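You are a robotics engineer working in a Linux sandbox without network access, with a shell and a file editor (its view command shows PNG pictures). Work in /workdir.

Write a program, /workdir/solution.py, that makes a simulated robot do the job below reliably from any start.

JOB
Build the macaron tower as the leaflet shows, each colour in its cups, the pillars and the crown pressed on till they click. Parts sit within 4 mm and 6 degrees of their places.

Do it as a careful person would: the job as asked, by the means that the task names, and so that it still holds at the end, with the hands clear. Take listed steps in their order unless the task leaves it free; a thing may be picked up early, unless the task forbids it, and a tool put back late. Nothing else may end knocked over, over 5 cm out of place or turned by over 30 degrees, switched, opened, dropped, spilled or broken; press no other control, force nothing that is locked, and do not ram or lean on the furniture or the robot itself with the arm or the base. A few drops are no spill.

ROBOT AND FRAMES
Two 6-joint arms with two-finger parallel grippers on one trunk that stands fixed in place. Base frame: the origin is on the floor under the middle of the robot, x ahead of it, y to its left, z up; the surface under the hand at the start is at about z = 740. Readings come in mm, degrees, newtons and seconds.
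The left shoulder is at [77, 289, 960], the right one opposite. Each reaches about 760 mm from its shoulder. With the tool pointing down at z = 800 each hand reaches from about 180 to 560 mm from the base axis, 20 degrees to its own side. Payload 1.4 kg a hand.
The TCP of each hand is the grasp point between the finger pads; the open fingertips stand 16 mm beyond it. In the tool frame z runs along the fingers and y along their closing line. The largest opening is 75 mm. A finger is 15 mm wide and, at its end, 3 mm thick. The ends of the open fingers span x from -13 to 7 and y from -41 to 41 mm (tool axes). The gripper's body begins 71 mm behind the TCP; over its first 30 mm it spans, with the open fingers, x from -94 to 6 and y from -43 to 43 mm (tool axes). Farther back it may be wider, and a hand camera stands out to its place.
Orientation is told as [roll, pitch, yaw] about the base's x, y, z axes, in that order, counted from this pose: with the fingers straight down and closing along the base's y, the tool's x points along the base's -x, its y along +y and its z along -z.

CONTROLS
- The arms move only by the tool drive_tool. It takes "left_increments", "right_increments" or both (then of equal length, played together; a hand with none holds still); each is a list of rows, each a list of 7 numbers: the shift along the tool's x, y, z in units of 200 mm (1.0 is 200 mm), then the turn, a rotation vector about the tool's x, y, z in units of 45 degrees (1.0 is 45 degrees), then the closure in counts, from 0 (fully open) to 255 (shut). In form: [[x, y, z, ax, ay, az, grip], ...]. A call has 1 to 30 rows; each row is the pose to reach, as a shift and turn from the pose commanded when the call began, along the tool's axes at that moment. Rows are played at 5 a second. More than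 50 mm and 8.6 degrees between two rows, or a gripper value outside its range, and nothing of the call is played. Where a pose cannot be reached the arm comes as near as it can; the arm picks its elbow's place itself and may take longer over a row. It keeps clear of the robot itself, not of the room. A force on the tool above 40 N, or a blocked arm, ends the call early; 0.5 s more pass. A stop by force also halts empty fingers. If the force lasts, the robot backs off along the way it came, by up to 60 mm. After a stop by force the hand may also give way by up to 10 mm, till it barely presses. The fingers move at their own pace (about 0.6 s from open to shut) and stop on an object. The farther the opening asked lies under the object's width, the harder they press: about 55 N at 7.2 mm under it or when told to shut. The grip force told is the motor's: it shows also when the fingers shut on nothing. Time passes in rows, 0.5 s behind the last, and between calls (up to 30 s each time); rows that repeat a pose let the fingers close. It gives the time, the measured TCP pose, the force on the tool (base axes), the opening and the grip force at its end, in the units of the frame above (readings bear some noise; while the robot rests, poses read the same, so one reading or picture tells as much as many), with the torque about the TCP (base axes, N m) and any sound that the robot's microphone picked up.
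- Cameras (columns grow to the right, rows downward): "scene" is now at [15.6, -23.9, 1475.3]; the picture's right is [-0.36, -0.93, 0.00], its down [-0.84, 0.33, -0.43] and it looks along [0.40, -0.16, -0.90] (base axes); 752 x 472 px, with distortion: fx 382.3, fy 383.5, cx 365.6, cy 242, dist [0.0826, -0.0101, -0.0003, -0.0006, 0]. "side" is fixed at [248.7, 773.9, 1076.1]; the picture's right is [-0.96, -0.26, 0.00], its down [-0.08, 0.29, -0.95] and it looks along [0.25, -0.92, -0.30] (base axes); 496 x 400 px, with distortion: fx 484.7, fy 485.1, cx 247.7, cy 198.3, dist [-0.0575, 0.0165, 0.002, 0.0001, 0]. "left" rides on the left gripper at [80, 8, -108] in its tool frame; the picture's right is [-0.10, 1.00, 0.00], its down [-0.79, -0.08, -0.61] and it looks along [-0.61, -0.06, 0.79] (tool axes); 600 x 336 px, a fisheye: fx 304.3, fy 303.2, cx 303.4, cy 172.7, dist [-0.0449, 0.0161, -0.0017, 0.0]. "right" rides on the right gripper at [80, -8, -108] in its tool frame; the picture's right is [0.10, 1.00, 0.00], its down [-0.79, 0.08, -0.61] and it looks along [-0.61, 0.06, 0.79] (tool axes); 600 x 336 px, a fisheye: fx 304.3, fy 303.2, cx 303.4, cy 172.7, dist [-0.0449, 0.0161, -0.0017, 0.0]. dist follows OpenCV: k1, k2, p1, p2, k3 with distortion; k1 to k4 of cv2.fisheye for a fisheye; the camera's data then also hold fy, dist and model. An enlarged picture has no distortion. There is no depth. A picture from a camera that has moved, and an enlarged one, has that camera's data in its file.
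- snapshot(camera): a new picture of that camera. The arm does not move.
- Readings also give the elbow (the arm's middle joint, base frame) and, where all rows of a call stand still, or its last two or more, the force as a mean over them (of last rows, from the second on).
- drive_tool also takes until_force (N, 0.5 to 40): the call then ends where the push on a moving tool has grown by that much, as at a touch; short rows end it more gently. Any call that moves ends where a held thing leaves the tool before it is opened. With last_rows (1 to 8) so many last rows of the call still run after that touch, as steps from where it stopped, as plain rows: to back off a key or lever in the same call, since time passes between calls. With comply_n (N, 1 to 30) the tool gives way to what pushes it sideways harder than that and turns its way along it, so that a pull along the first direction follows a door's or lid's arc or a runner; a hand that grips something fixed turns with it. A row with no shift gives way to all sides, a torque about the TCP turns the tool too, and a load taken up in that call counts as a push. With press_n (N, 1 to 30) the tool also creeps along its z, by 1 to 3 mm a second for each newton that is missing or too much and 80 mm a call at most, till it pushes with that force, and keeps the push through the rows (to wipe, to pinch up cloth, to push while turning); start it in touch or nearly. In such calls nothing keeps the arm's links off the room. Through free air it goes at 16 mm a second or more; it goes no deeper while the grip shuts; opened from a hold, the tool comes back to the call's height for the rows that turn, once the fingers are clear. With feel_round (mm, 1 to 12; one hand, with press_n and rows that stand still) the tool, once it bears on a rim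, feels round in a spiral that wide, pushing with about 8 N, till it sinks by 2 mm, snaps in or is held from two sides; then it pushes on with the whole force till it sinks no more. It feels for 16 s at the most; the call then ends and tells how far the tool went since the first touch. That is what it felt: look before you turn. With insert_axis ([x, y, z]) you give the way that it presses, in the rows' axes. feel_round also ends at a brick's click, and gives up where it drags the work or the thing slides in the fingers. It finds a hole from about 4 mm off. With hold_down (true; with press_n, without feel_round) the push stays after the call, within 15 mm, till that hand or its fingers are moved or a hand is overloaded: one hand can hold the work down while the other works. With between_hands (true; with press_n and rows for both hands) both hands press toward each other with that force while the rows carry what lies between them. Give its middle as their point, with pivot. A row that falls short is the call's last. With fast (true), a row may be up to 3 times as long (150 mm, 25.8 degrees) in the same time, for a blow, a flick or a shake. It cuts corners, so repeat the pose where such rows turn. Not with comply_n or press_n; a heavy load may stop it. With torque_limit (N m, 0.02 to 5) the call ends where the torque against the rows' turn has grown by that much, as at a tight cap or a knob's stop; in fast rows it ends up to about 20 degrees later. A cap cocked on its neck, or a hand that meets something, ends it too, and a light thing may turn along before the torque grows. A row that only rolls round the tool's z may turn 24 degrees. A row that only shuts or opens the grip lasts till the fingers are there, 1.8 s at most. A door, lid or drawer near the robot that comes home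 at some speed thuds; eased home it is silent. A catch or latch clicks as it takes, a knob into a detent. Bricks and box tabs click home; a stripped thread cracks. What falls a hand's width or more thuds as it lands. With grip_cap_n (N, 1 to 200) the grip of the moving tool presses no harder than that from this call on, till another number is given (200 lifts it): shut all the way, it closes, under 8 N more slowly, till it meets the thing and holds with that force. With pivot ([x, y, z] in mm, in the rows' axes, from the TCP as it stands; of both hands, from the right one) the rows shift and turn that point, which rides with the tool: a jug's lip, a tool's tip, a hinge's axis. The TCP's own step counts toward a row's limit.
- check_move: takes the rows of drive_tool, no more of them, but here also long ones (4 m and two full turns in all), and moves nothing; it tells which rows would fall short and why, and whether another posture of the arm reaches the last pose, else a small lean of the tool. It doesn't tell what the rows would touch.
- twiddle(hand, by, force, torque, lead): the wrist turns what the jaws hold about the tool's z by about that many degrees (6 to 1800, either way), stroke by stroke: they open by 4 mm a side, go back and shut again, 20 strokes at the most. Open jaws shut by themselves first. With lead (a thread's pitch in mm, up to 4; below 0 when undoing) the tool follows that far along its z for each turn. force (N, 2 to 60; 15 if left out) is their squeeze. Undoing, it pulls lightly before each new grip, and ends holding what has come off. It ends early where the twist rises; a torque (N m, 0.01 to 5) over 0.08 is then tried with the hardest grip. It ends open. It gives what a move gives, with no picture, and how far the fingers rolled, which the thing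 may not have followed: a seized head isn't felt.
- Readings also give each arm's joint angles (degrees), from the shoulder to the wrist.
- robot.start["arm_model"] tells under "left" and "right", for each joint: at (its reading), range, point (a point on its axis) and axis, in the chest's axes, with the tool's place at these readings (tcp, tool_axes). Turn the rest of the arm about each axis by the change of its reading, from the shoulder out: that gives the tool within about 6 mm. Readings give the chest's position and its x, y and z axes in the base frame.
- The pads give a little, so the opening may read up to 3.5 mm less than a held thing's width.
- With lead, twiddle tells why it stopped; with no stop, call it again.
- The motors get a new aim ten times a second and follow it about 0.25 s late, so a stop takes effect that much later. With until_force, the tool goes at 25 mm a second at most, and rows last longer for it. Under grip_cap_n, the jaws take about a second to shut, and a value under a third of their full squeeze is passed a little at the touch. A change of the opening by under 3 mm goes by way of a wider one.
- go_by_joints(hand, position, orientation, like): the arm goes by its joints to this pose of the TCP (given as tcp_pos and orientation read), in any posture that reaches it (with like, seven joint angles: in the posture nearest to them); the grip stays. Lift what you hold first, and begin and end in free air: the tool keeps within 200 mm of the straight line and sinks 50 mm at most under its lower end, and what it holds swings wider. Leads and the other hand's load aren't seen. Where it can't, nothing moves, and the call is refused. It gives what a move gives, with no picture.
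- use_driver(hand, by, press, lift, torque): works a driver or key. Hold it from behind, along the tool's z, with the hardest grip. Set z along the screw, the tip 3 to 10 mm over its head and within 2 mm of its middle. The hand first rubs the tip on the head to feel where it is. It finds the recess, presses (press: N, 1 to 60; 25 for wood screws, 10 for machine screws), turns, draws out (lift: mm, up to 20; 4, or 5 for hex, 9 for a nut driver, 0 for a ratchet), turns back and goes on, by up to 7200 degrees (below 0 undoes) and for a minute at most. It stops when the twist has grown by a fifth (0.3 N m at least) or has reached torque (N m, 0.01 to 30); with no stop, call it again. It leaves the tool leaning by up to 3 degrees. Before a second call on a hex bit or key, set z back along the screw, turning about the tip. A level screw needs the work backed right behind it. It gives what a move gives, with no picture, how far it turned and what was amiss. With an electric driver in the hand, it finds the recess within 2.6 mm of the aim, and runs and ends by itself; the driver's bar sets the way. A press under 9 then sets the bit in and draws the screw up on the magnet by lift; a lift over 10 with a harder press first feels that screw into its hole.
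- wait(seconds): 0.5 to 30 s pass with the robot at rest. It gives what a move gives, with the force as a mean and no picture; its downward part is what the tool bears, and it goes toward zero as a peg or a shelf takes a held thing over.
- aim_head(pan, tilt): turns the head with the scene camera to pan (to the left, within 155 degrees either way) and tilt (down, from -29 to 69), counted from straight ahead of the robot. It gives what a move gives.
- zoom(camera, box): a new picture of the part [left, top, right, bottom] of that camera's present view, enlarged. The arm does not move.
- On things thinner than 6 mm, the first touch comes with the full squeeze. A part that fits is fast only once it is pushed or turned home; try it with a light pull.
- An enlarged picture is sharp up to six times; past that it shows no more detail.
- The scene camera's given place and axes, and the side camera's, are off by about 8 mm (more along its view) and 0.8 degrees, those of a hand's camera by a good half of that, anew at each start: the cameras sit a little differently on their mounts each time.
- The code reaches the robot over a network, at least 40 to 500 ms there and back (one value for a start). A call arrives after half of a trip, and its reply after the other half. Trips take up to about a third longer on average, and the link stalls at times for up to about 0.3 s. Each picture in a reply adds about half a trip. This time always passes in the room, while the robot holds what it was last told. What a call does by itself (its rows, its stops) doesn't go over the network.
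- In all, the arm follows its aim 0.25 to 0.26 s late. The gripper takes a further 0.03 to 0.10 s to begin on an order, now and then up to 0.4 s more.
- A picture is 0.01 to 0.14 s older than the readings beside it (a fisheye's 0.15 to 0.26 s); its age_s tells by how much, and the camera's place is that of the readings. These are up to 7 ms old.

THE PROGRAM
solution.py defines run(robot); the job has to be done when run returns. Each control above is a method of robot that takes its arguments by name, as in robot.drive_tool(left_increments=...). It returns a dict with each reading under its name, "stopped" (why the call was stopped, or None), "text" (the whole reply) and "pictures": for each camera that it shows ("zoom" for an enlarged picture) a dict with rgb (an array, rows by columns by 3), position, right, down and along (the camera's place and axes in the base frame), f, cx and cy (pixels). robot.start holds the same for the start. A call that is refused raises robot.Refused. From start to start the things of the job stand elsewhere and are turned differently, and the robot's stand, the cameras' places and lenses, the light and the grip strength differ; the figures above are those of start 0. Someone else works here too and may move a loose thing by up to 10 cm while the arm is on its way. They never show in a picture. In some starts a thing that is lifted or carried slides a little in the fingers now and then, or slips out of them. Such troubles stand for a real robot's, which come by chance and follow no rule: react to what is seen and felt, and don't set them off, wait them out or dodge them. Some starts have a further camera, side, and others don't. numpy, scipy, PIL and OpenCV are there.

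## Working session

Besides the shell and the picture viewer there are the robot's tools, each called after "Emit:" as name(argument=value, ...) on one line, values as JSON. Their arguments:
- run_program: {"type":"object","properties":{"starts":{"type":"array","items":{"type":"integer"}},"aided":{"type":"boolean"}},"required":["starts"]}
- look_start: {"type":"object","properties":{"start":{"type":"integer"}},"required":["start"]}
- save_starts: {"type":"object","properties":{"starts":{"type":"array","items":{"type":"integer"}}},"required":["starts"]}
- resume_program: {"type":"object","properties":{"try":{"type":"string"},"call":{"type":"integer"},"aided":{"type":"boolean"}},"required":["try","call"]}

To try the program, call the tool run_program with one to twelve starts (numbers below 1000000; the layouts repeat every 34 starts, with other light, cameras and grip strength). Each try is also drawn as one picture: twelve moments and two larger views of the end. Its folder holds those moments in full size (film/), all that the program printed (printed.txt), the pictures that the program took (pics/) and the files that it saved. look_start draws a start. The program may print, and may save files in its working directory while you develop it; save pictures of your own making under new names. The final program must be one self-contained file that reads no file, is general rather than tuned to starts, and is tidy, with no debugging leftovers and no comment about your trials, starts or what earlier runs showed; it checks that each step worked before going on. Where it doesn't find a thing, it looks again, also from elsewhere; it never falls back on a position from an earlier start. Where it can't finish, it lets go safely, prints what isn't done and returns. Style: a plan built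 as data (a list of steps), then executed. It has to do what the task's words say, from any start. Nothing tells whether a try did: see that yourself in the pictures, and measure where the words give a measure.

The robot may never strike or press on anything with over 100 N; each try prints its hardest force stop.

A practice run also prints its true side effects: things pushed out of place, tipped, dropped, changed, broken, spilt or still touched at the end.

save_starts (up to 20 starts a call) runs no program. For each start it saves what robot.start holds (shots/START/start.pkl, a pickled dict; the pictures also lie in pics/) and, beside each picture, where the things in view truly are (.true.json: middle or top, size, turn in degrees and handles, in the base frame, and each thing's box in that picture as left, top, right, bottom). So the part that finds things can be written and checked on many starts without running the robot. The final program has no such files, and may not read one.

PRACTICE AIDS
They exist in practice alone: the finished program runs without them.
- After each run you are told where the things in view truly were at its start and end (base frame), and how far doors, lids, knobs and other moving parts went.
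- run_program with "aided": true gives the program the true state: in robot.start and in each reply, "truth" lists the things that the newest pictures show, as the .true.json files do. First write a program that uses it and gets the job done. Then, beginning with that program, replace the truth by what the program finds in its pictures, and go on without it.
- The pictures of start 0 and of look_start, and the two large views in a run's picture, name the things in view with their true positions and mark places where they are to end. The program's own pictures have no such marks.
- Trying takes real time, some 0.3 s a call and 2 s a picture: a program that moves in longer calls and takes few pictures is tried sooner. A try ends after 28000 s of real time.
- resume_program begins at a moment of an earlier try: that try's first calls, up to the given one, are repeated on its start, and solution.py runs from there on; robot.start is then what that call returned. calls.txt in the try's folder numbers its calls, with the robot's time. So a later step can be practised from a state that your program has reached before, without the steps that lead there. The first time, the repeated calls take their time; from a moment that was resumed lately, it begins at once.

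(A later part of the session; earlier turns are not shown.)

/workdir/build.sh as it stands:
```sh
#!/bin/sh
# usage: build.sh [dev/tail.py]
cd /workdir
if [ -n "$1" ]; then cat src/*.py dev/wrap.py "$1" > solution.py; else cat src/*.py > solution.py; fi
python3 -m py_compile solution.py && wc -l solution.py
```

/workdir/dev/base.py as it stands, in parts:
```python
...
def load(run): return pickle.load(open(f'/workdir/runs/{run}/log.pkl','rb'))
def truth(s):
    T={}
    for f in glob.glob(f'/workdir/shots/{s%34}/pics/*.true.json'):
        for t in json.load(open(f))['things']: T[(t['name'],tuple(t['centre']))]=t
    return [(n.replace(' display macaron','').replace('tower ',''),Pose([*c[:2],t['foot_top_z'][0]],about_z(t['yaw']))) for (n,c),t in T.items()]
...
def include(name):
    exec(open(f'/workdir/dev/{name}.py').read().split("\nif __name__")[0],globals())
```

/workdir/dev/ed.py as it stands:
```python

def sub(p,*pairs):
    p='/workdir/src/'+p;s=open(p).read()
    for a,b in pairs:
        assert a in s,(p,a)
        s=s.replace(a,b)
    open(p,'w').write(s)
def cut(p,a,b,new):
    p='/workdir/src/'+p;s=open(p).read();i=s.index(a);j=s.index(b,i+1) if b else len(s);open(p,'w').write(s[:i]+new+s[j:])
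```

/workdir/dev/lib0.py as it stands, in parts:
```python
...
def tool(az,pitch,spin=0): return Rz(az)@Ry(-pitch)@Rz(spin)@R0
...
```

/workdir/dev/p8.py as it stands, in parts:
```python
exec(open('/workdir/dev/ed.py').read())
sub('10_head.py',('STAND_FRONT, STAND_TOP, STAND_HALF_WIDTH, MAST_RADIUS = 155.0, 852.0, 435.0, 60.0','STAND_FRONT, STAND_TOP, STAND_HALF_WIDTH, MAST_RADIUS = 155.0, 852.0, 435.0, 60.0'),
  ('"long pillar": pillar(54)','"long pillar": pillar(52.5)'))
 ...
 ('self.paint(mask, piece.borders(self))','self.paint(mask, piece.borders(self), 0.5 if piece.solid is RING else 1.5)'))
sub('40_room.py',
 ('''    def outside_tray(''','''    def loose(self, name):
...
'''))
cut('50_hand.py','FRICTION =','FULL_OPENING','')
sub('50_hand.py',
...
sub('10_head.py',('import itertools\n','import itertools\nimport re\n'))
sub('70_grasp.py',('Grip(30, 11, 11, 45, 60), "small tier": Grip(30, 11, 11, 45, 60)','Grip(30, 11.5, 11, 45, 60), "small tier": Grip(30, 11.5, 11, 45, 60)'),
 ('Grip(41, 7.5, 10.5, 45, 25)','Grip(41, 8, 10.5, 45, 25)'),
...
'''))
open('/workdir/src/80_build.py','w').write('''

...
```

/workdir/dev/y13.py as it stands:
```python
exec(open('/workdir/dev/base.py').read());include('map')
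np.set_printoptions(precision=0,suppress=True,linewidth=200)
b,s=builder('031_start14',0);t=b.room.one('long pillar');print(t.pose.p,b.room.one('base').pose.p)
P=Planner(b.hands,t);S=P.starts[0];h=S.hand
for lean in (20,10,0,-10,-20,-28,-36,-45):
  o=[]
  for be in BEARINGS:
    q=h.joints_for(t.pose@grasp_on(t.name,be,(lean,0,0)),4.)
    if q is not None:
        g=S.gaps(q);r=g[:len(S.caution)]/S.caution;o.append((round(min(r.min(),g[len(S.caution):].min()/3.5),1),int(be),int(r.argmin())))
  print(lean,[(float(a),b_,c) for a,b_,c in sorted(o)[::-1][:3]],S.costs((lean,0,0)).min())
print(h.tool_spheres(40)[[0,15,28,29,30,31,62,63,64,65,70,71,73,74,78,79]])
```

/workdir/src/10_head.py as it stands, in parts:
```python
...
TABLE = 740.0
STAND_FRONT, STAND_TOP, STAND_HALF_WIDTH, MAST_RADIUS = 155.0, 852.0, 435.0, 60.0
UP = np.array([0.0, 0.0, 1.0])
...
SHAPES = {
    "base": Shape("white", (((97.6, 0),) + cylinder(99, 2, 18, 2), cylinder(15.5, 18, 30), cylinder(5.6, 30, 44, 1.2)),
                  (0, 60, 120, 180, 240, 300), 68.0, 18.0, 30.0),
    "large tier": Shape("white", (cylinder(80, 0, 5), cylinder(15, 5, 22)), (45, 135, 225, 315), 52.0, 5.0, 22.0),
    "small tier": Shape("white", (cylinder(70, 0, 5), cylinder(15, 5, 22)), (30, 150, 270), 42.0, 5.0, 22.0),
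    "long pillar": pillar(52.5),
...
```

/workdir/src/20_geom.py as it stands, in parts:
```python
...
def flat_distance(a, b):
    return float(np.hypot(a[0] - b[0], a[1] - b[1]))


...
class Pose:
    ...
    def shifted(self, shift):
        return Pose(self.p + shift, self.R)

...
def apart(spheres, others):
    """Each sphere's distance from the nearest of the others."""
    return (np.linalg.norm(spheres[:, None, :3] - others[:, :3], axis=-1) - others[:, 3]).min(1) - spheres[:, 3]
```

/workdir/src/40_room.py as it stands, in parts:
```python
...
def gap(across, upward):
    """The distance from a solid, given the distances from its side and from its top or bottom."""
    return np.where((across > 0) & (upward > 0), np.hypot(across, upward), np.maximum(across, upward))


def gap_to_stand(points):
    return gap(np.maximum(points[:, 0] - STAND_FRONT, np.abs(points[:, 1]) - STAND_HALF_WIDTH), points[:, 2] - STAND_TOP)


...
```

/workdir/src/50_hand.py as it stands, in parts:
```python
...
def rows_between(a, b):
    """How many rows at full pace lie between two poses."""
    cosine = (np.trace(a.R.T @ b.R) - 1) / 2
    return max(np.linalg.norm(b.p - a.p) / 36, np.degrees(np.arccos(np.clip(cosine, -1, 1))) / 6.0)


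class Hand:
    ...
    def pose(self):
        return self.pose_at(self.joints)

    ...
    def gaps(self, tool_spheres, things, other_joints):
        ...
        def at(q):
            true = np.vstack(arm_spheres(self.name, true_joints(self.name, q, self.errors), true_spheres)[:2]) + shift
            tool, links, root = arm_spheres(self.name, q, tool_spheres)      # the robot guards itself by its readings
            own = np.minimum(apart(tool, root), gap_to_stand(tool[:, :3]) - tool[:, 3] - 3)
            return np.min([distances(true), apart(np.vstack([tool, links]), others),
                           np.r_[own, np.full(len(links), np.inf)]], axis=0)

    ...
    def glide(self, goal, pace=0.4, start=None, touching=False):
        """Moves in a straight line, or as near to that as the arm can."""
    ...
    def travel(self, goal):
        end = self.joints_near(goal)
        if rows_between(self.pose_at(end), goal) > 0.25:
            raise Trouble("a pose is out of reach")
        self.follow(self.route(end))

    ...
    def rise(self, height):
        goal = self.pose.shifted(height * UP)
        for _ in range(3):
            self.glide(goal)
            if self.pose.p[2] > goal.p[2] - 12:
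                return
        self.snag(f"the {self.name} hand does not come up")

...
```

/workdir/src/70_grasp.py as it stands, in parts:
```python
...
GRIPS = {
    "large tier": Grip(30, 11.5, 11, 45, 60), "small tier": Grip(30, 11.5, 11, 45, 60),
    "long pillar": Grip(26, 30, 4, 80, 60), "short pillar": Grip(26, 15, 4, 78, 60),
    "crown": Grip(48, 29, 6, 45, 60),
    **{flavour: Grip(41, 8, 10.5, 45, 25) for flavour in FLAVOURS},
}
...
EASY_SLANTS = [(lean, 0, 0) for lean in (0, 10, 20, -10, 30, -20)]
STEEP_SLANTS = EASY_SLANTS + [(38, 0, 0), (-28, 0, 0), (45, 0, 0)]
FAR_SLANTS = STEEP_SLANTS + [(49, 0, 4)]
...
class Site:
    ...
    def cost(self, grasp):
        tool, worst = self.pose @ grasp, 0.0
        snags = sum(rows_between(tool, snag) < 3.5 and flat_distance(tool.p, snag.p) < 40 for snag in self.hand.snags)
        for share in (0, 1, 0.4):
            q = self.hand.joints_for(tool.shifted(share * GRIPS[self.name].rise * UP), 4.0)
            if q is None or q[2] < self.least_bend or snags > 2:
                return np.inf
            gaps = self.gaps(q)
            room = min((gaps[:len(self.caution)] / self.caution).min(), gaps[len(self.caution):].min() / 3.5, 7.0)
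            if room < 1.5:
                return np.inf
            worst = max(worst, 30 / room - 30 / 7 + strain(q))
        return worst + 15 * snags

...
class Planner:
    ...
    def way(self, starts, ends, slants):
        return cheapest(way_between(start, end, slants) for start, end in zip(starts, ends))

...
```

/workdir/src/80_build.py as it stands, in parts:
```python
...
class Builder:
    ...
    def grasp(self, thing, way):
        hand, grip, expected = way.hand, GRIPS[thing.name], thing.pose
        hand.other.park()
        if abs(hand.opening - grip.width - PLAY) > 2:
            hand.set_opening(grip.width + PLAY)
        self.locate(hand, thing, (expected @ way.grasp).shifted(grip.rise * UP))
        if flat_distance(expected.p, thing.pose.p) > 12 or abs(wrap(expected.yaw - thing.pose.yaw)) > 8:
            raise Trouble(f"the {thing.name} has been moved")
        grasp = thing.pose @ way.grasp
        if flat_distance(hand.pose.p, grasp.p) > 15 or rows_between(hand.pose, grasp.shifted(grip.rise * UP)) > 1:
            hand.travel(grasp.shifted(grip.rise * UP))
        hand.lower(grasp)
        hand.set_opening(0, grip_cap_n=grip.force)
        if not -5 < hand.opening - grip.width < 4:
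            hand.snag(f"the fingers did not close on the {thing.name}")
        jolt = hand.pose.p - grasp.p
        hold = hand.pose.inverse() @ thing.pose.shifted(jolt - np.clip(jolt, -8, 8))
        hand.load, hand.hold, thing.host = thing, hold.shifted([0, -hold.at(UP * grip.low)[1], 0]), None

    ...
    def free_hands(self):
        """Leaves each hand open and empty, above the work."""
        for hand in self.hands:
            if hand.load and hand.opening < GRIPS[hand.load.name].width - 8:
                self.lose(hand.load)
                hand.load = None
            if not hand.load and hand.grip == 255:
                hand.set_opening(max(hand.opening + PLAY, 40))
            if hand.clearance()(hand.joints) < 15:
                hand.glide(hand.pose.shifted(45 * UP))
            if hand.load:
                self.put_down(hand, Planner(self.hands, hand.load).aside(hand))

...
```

```bash
cd /workdir; cp -r src bak/src_7; ./build.sh dev/full.py; python3 dev/y13.py; cat dev/base.py
```

```text
2149 solution.py
[ 172. -270.  740.] [ 311. -277.  740.]
20 [(-14.7, 120, 23), (-17.6, 75, 12), (-17.8, 105, 12)] inf
10 [(-8.2, 0, 79), (-10.1, 345, 43), (-12.1, 15, 79)] inf
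0 [(-6.2, 345, 43), (-10.3, 0, 79), (-11.6, 330, 43)] inf
-10 [(-3.5, 345, 79), (-7.8, 0, 79), (-8.2, 330, 43)] inf
-20 [(-3.4, 345, 32), (-4.6, 0, 79), (-5.6, 15, 79)] inf
-28 [(-1.1, 0, 32), (-3.7, 15, 1), (-6.2, 345, 32)] inf
-36 [(-3.4, 0, 32), (-6.3, 15, 1), (-8.6, 345, 32)] inf
-45 [(-5.7, 0, 32), (-8.9, 15, 1), (-10.9, 345, 32)] inf
[[   7.   20.   16.    0.]
 [  -1.   23.   16.    0.]
 [ -65.   44.  -54.    4.]
 [ -94.   20.  -52.    4.]
 [ -94.   42.  -54.    4.]
 [   7.  -20.   16.    0.]
 [ -78.  -28.  -86.   20.]
 [ -78.    0.  -86.   20.]
 [ -78.   28.  -86.   20.]
 [ -44.  -28.  -86.   20.]
 [ -10.   28.  -86.   20.]
 [ -44.    0. -115.   35.]
 [ -44.    0. -175.   35.]
 [   0.    0. -119.    8.]
 [  60.    0. -119.    8.]
 [  91.  -11. -120.   16.]]
import glob,pickle,json,sys
exec("".join(open(f).read() for f in sorted(glob.glob("/workdir/src/*.py"))+["/workdir/dev/wrap.py"]))
def outline_of(view,n,p):
    P=pieces_of(n,p);pts,N,o,vis,sh,r=trace_edges(view,P,[],2.0);return p.local(pts[vis|sh]),N[vis|sh]
np.set_printoptions(precision=2,suppress=True,linewidth=200)
def load(run): return pickle.load(open(f'/workdir/runs/{run}/log.pkl','rb'))
def truth(s):
    T={}
    for f in glob.glob(f'/workdir/shots/{s%34}/pics/*.true.json'):
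        for t in json.load(open(f))['things']: T[(t['name'],tuple(t['centre']))]=t
    return [(n.replace(' display macaron','').replace('tower ',''),Pose([*c[:2],t['foot_top_z'][0]],about_z(t['yaw']))) for (n,c),t in T.items()]
def readpose(l,h): return Pose(l[h+'_tcp_pos'],Rotation.from_euler('xyz',l[h+'_orientation'],degrees=True).as_matrix()@TOOL_DOWN)
def pic(e): return list(e['r']['pictures'].values())[0]
def draw(view,items,im=None):
    im=view.rgb[...,::-1].astype('u1').copy() if im is None else im
    for n,p in items:
        P,N=outline_of(view,n,p)
        for u in view.project(p.at(P)):
            if abs(u).max()<3000: cv2.circle(im,(int(u[0]*8),int(u[1]*8)),7,(0,0,255),-1,cv2.LINE_AA,3)
    return im
def include(name):
    exec(open(f'/workdir/dev/{name}.py').read().split("\nif __name__")[0],globals())
```

```bash
cd /workdir; ls shots/14/pics; ls runs/031_start14 | head -20; cat dev/map.py; grep -n "long pillar" runs/031_start14/notes.txt | head
```

```text
000_left.json
000_left.png
000_left.true.json
000_right.json
000_right.png
000_right.true.json
000_scene.json
000_scene.png
000_scene.true.json
000_side.json
000_side.png
000_side.true.json
calls.txt
film
film.png
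log.pkl
notes.txt
pics
printed.txt
solution.py
states.pkl
views.pkl
# map.py RUN[:call]... : the model of the room from above
exec(open('/workdir/dev/base.py').read());include('see')
COL=dict(pink=(180,130,255),yellow=(0,220,255),green=(80,200,100),brown=(40,70,120),purple=(200,80,150),blue=(230,150,50),gold=(0,150,200),white=(235,235,235))
def builder(run,call=None):
    S=pickle.load(open(f'/workdir/runs/{run}/states.pkl','rb'));s=S[min(S) if call==0 else call or max(S)];b=Builder(FakeRobot(dict(s['readings'])));load_state(b,s);return b,s
def plan_view(b,k=.62):
    im=np.full((int(720*k),int(1270*k),3),255,'u1');u=lambda p:(int((470-p[1])*k),int((870-p[0])*k));r=b.room
    sq=np.array([(1,1),(1,-1),(-1,-1),(-1,1)])
    for P,half,c in((r.table,r.table_half,(220,190,160)),(r.tray,TRAY_HALF,(200,210,210))): cv2.fillPoly(im,[np.array([u(p) for p in P.at(np.c_[sq*half,np.zeros(4)])])],c)
    cv2.fillPoly(im,[np.array([u(p) for p in r.leaflet.at(np.c_[sq*[LEAFLET_DEPTH/2,LEAFLET_HALF_WIDTH]+[LEAFLET_DEPTH/2,0],np.zeros(4)])])],(150,150,150))
    for h in SIDE:
        for R in(690,740): cv2.circle(im,u(SHOULDER[h]),int(R*k),(0,0,255) if h=='left' else (255,0,0),1)
    for t in sorted(r.things,key=lambda t:t.pose.p[2]):
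        cv2.circle(im,u(t.pose.p),int(t.shape.radius*k),COL[t.shape.colour],-1);cv2.circle(im,u(t.pose.p),int(t.shape.radius*k),(0,0,0),1)
        d=min(flat_distance(t.pose.p,SHOULDER[h]) for h in SIDE)
        if d>670: cv2.putText(im,'%d'%d,u(t.pose.p+[25,15,0]),0,.4,(0,0,0),1)
    return im
if __name__=='__main__':
    ims=[]
    for a in sys.argv[1:]:
        run,_,c=a.partition(':');b,s=builder(run,int(c) if c else None);im=plan_view(b);cv2.putText(im,a,(5,15),0,.5,(0,0,0),1);ims.append(im)
    sheet(ims,2)
```

View /workdir/shots/14/pics/000_side.png

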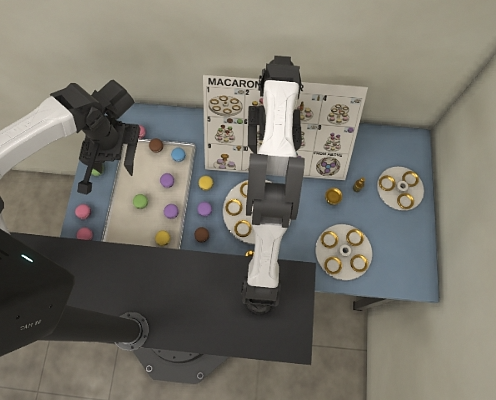

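View /workdir/shots/14/pics/000_scene.png

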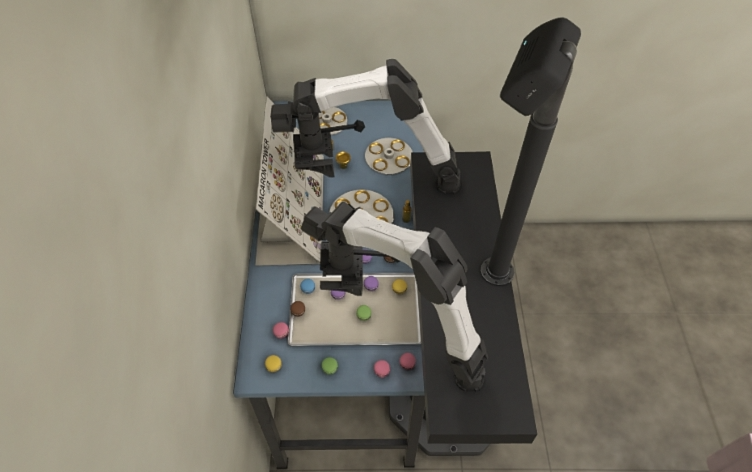

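```bash
cd /workdir; cat > dev/y14.py <<'E'
exec(open('/workdir/dev/base.py').read());include('map')
for s in range(34):
    T=sorted(truth(s),key=lambda t:t[1].p[0]-SHAPES.get(t[0],SHAPES['pink']).radius)
    print(s,[(n,int(p.p[0]),int(p.p[1])) for n,p in T[:3]],end=' | ')
    runs=sorted(glob.glob(f'/workdir/runs/*_start{s}/states.pkl'))
    for r in runs[::-1]:
        S=pickle.load(open(r,'rb'));st=S[min(S)]
        if st['step']==0:
            print([(n,int(p[0][0]),int(p[0][1])) for n,p,_ in st['things'] if n in('crown','long pillar','short pillar','blue') and p[0][0]<230],end='');break
    else: print('?',end='')
    print()
E
python3 dev/y14.py
```

```text
0 [('brown', 264, -95), ('purple', 271, 276), ('large tier', 350, -520)] | [('blue', 206, 107)]
1 [('green', 283, 68), ('yellow', 315, -70), ('yellow', 343, 86)] | []
2 [('large tier', 323, -516), ('green', 274, -129), ('pink', 296, 150)] | []
3 [('pink', 233, 259), ('yellow', 236, 169), ('base', 322, -184)] | [('blue', 172, 77), ('short pillar', 228, -424)]
4 [('purple', 302, -75), ('yellow', 305, 259), ('large tier', 387, -632)] | []
5 [('pink', 231, 13), ('large tier', 349, -557), ('purple', 333, -114)] | []
6 [('yellow', 342, -238), ('large tier', 410, -415), ('purple', 354, -109)] | []
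7 [('yellow', 205, -97), ('large tier', 302, -580), ('base', 336, -244)] | [('blue', 219, 219)]
8 [('large tier', 320, -712), ('yellow', 269, -213), ('yellow', 287, -66)] | []
9 [('large tier', 335, -550), ('purple', 284, 82), ('pink', 285, 162)] | []
10 [('green', 197, -42), ('purple', 202, -189), ('large tier', 280, -551)] | []
11 [('pink', 335, 63), ('large tier', 439, -603), ('pink', 387, 185)] | []
12 [('brown', 301, -206), ('green', 320, -112), ('large tier', 406, -595)] | []
13 [('green', 192, -262), ('large tier', 279, -509), ('green', 227, 275)] | []
14 [('large tier', 225, -527), ('pink', 197, 207), ('yellow', 210, -17)] | [('long pillar', 172, -269)]
15 [('pink', 195, -53), ('large tier', 297, -581), ('purple', 265, -62)] | [('blue', 224, 171), ('short pillar', 199, -274)]
16 [('large tier', 425, -446), ('yellow', 386, 55), ('base', 493, -147)] | []
17 [('brown', 305, 238), ('purple', 313, -126), ('yellow', 339, 135)] | []
18 [('yellow', 227, 47), ('large tier', 309, -558), ('base', 349, -195)] | ?
19 [('yellow', 243, -35), ('pink', 260, -113), ('large tier', 345, -607)] | ?
20 [('purple', 226, -172), ('purple', 227, 273), ('large tier', 291, -522)] | ?
21 [('green', 285, 135), ('purple', 320, -92), ('large tier', 407, -661)] | []
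22 [('purple', 248, -74), ('brown', 270, -152), ('large tier', 331, -511)] | ?
23 [('base', 375, -214), ('brown', 310, 202), ('large tier', 401, -583)] | []
24 [('yellow', 335, 185), ('large tier', 412, -545), ('brown', 362, -101)] | []
25 [('purple', 279, -15), ('brown', 281, 161), ('base', 368, -268)] | ?
26 [('pink', 235, -14), ('purple', 276, 232), ('large tier', 382, -584)] | ?
27 [('brown', 308, 83), ('large tier', 384, -668), ('purple', 329, -102)] | []
28 [('green', 234, 120), ('yellow', 235, 25), ('pink', 289, 267)] | ?
29 [('pink', 368, 363), ('yellow', 371, -206), ('brown', 380, -10)] | []
30 [('pink', 258, -139), ('large tier', 331, -602), ('purple', 281, -52)] | ?
31 [('pink', 187, -77), ('base', 289, -247), ('brown', 230, 129)] | []
32 [('pink', 284, 164), ('green', 317, -14), ('pink', 324, 304)] | ?
33 [('yellow', 285, 36), ('large tier', 377, -645), ('brown', 329, -25)] | ?
```

```bash
cd /workdir/dev; cat > x.py <<'E'
from ed import *
sub('10_head.py',("STAND_FRONT, STAND_TOP, STAND_HALF_WIDTH, MAST_RADIUS = 155.0, 852.0, 435.0, 60.0","STAND_FRONT, STAND_BOTTOM, STAND_TOP, STAND_HALF_WIDTH, MAST_RADIUS = 155.0, 790.0, 852.0, 435.0, 60.0"))
sub('40_room.py',("""    return gap(np.maximum(points[:, 0] - STAND_FRONT, np.abs(points[:, 1]) - STAND_HALF_WIDTH), points[:, 2] - STAND_TOP)
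""",'''    x, y, z = points.T
    return gap(np.maximum(x - STAND_FRONT, np.abs(y) - STAND_HALF_WIDTH), np.maximum(z - STAND_TOP, STAND_BOTTOM - z))


def raised(tool, height):
    """The tool's pose straight above; close to the robot's stand, slanting away from it."""
    return tool.shifted([np.clip(STAND_FRONT + 50 - tool.p[0], 0, 0.4 * height), 0, height])
'''))
sub('50_hand.py',("        goal = self.pose.shifted(height * UP)\n","        goal = raised(self.pose, height)\n"))
sub('70_grasp.py',("tool.shifted(share * GRIPS[self.name].rise * UP)","raised(tool, share * GRIPS[self.name].rise)"))
sub('80_build.py',("(expected @ way.grasp).shifted(grip.rise * UP))","raised(expected @ way.grasp, grip.rise))"),
("""        if flat_distance(hand.pose.p, grasp.p) > 15 or rows_between(hand.pose, grasp.shifted(grip.rise * UP)) > 1:
            hand.travel(grasp.shifted(grip.rise * UP))
""","""        hover = raised(grasp, grip.rise)
        if flat_distance(hand.pose.p, hover.p) > 15 or rows_between(hand.pose, hover) > 1:
            hand.travel(hover)
"""),("hand.glide(hand.pose.shifted(45 * UP))","hand.glide(raised(hand.pose, 45))"))
E
python3 x.py; cd ..; python3 dev/y13.py; python3 dev/pl.py 031_start14:0
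```

```text
[ 172. -270.  740.] [ 311. -277.  740.]
20 [(-14.7, 120, 23), (-17.6, 75, 12), (-17.8, 105, 12)] inf
10 [(-8.2, 0, 79), (-10.1, 345, 43), (-12.1, 15, 79)] inf
0 [(-6.2, 345, 43), (-10.3, 0, 79), (-11.6, 330, 43)] inf
-10 [(-3.5, 345, 79), (-7.8, 0, 79), (-8.2, 330, 43)] inf
-20 [(-2.0, 345, 79), (-4.6, 0, 79), (-4.8, 330, 43)] inf
-28 [(0.5, 345, 79), (-0.7, 0, 79), (-1.2, 15, 79)] inf
-36 [(3.6, 0, 60), (2.2, 345, 37), (1.6, 15, 61)] 4.521755583580793
-45 [(-3.1, 345, 60), (-3.1, 330, 60), (-3.1, 30, 29)] inf
[[   7.   20.   16.    0.]
 [  -1.   23.   16.    0.]
 [ -65.   44.  -54.    4.]
 [ -94.   20.  -52.    4.]
 [ -94.   42.  -54.    4.]
 [   7.  -20.   16.    0.]
 [ -78.  -28.  -86.   20.]
 [ -78.    0.  -86.   20.]
 [ -78.   28.  -86.   20.]
 [ -44.  -28.  -86.   20.]
 [ -10.   28.  -86.   20.]
 [ -44.    0. -115.   35.]
 [ -44.    0. -175.   35.]
 [   0.    0. -119.    8.]
 [  60.    0. -119.    8.]
 [  91.  -11. -120.   16.]]
031_start14:0
   FAIL ('press', 'long pillar', 'base') the long pillar is out of reach
    17 s
```

```bash
cd /workdir/dev; cat > x.py <<'E'
from ed import *
sub('50_hand.py',("np.minimum(apart(tool, root), gap_to_stand","np.minimum(apart(tool, root) + 8, gap_to_stand"))
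sub('70_grasp.py',("[(38, 0, 0), (-28, 0, 0), (45, 0, 0)]","[(38, 0, 0), (-28, 0, 0), (45, 0, 0), (-36, 0, 0)]"))
E
python3 x.py; cd ..; python3 dev/y13.py | head -9; python3 dev/pl.py 031_start14:0 031_start10:0 031_start15:0 031_start13:0
```

```text
[ 172. -270.  740.] [ 311. -277.  740.]
20 [(-14.7, 120, 23), (-17.6, 75, 12), (-17.8, 105, 12)] inf
10 [(-5.7, 0, 79), (-9.6, 15, 79), (-10.1, 345, 43)] inf
0 [(-6.2, 345, 43), (-7.8, 0, 79), (-9.2, 30, 12)] inf
-10 [(-2.2, 345, 43), (-5.3, 0, 79), (-5.9, 30, 79)] inf
-20 [(0.5, 345, 79), (-2.1, 0, 79), (-2.4, 30, 79)] inf
-28 [(1.8, 345, 37), (1.8, 0, 79), (1.3, 15, 79)] 13.0022430499613
-36 [(3.6, 0, 60), (2.2, 345, 37), (1.6, 15, 61)] 4.521755583580793
-45 [(-3.1, 345, 60), (-3.1, 330, 60), (-3.1, 30, 29)] inf
031_start14:0
    carry long pillar [ 172. -270.] 116 right lean 36 tilt 0 cost 19 -> [ 299. -456.] 285
    23 s
031_start10:0
    carry purple [ 198. -189.] 177 right lean 10 tilt 0 cost 4 -> [ 327. -428.] 296
    21 s
031_start15:0
    hard ('fill', 'yellow', 'base', 180) right lean 30 tilt 0 17
    23 s
031_start13:0
    24 s
```

```bash
cd /workdir; cat dev/cfg.py dev/more.py; ./build.sh dev/full.py
```

```text
2156 solution.py
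```

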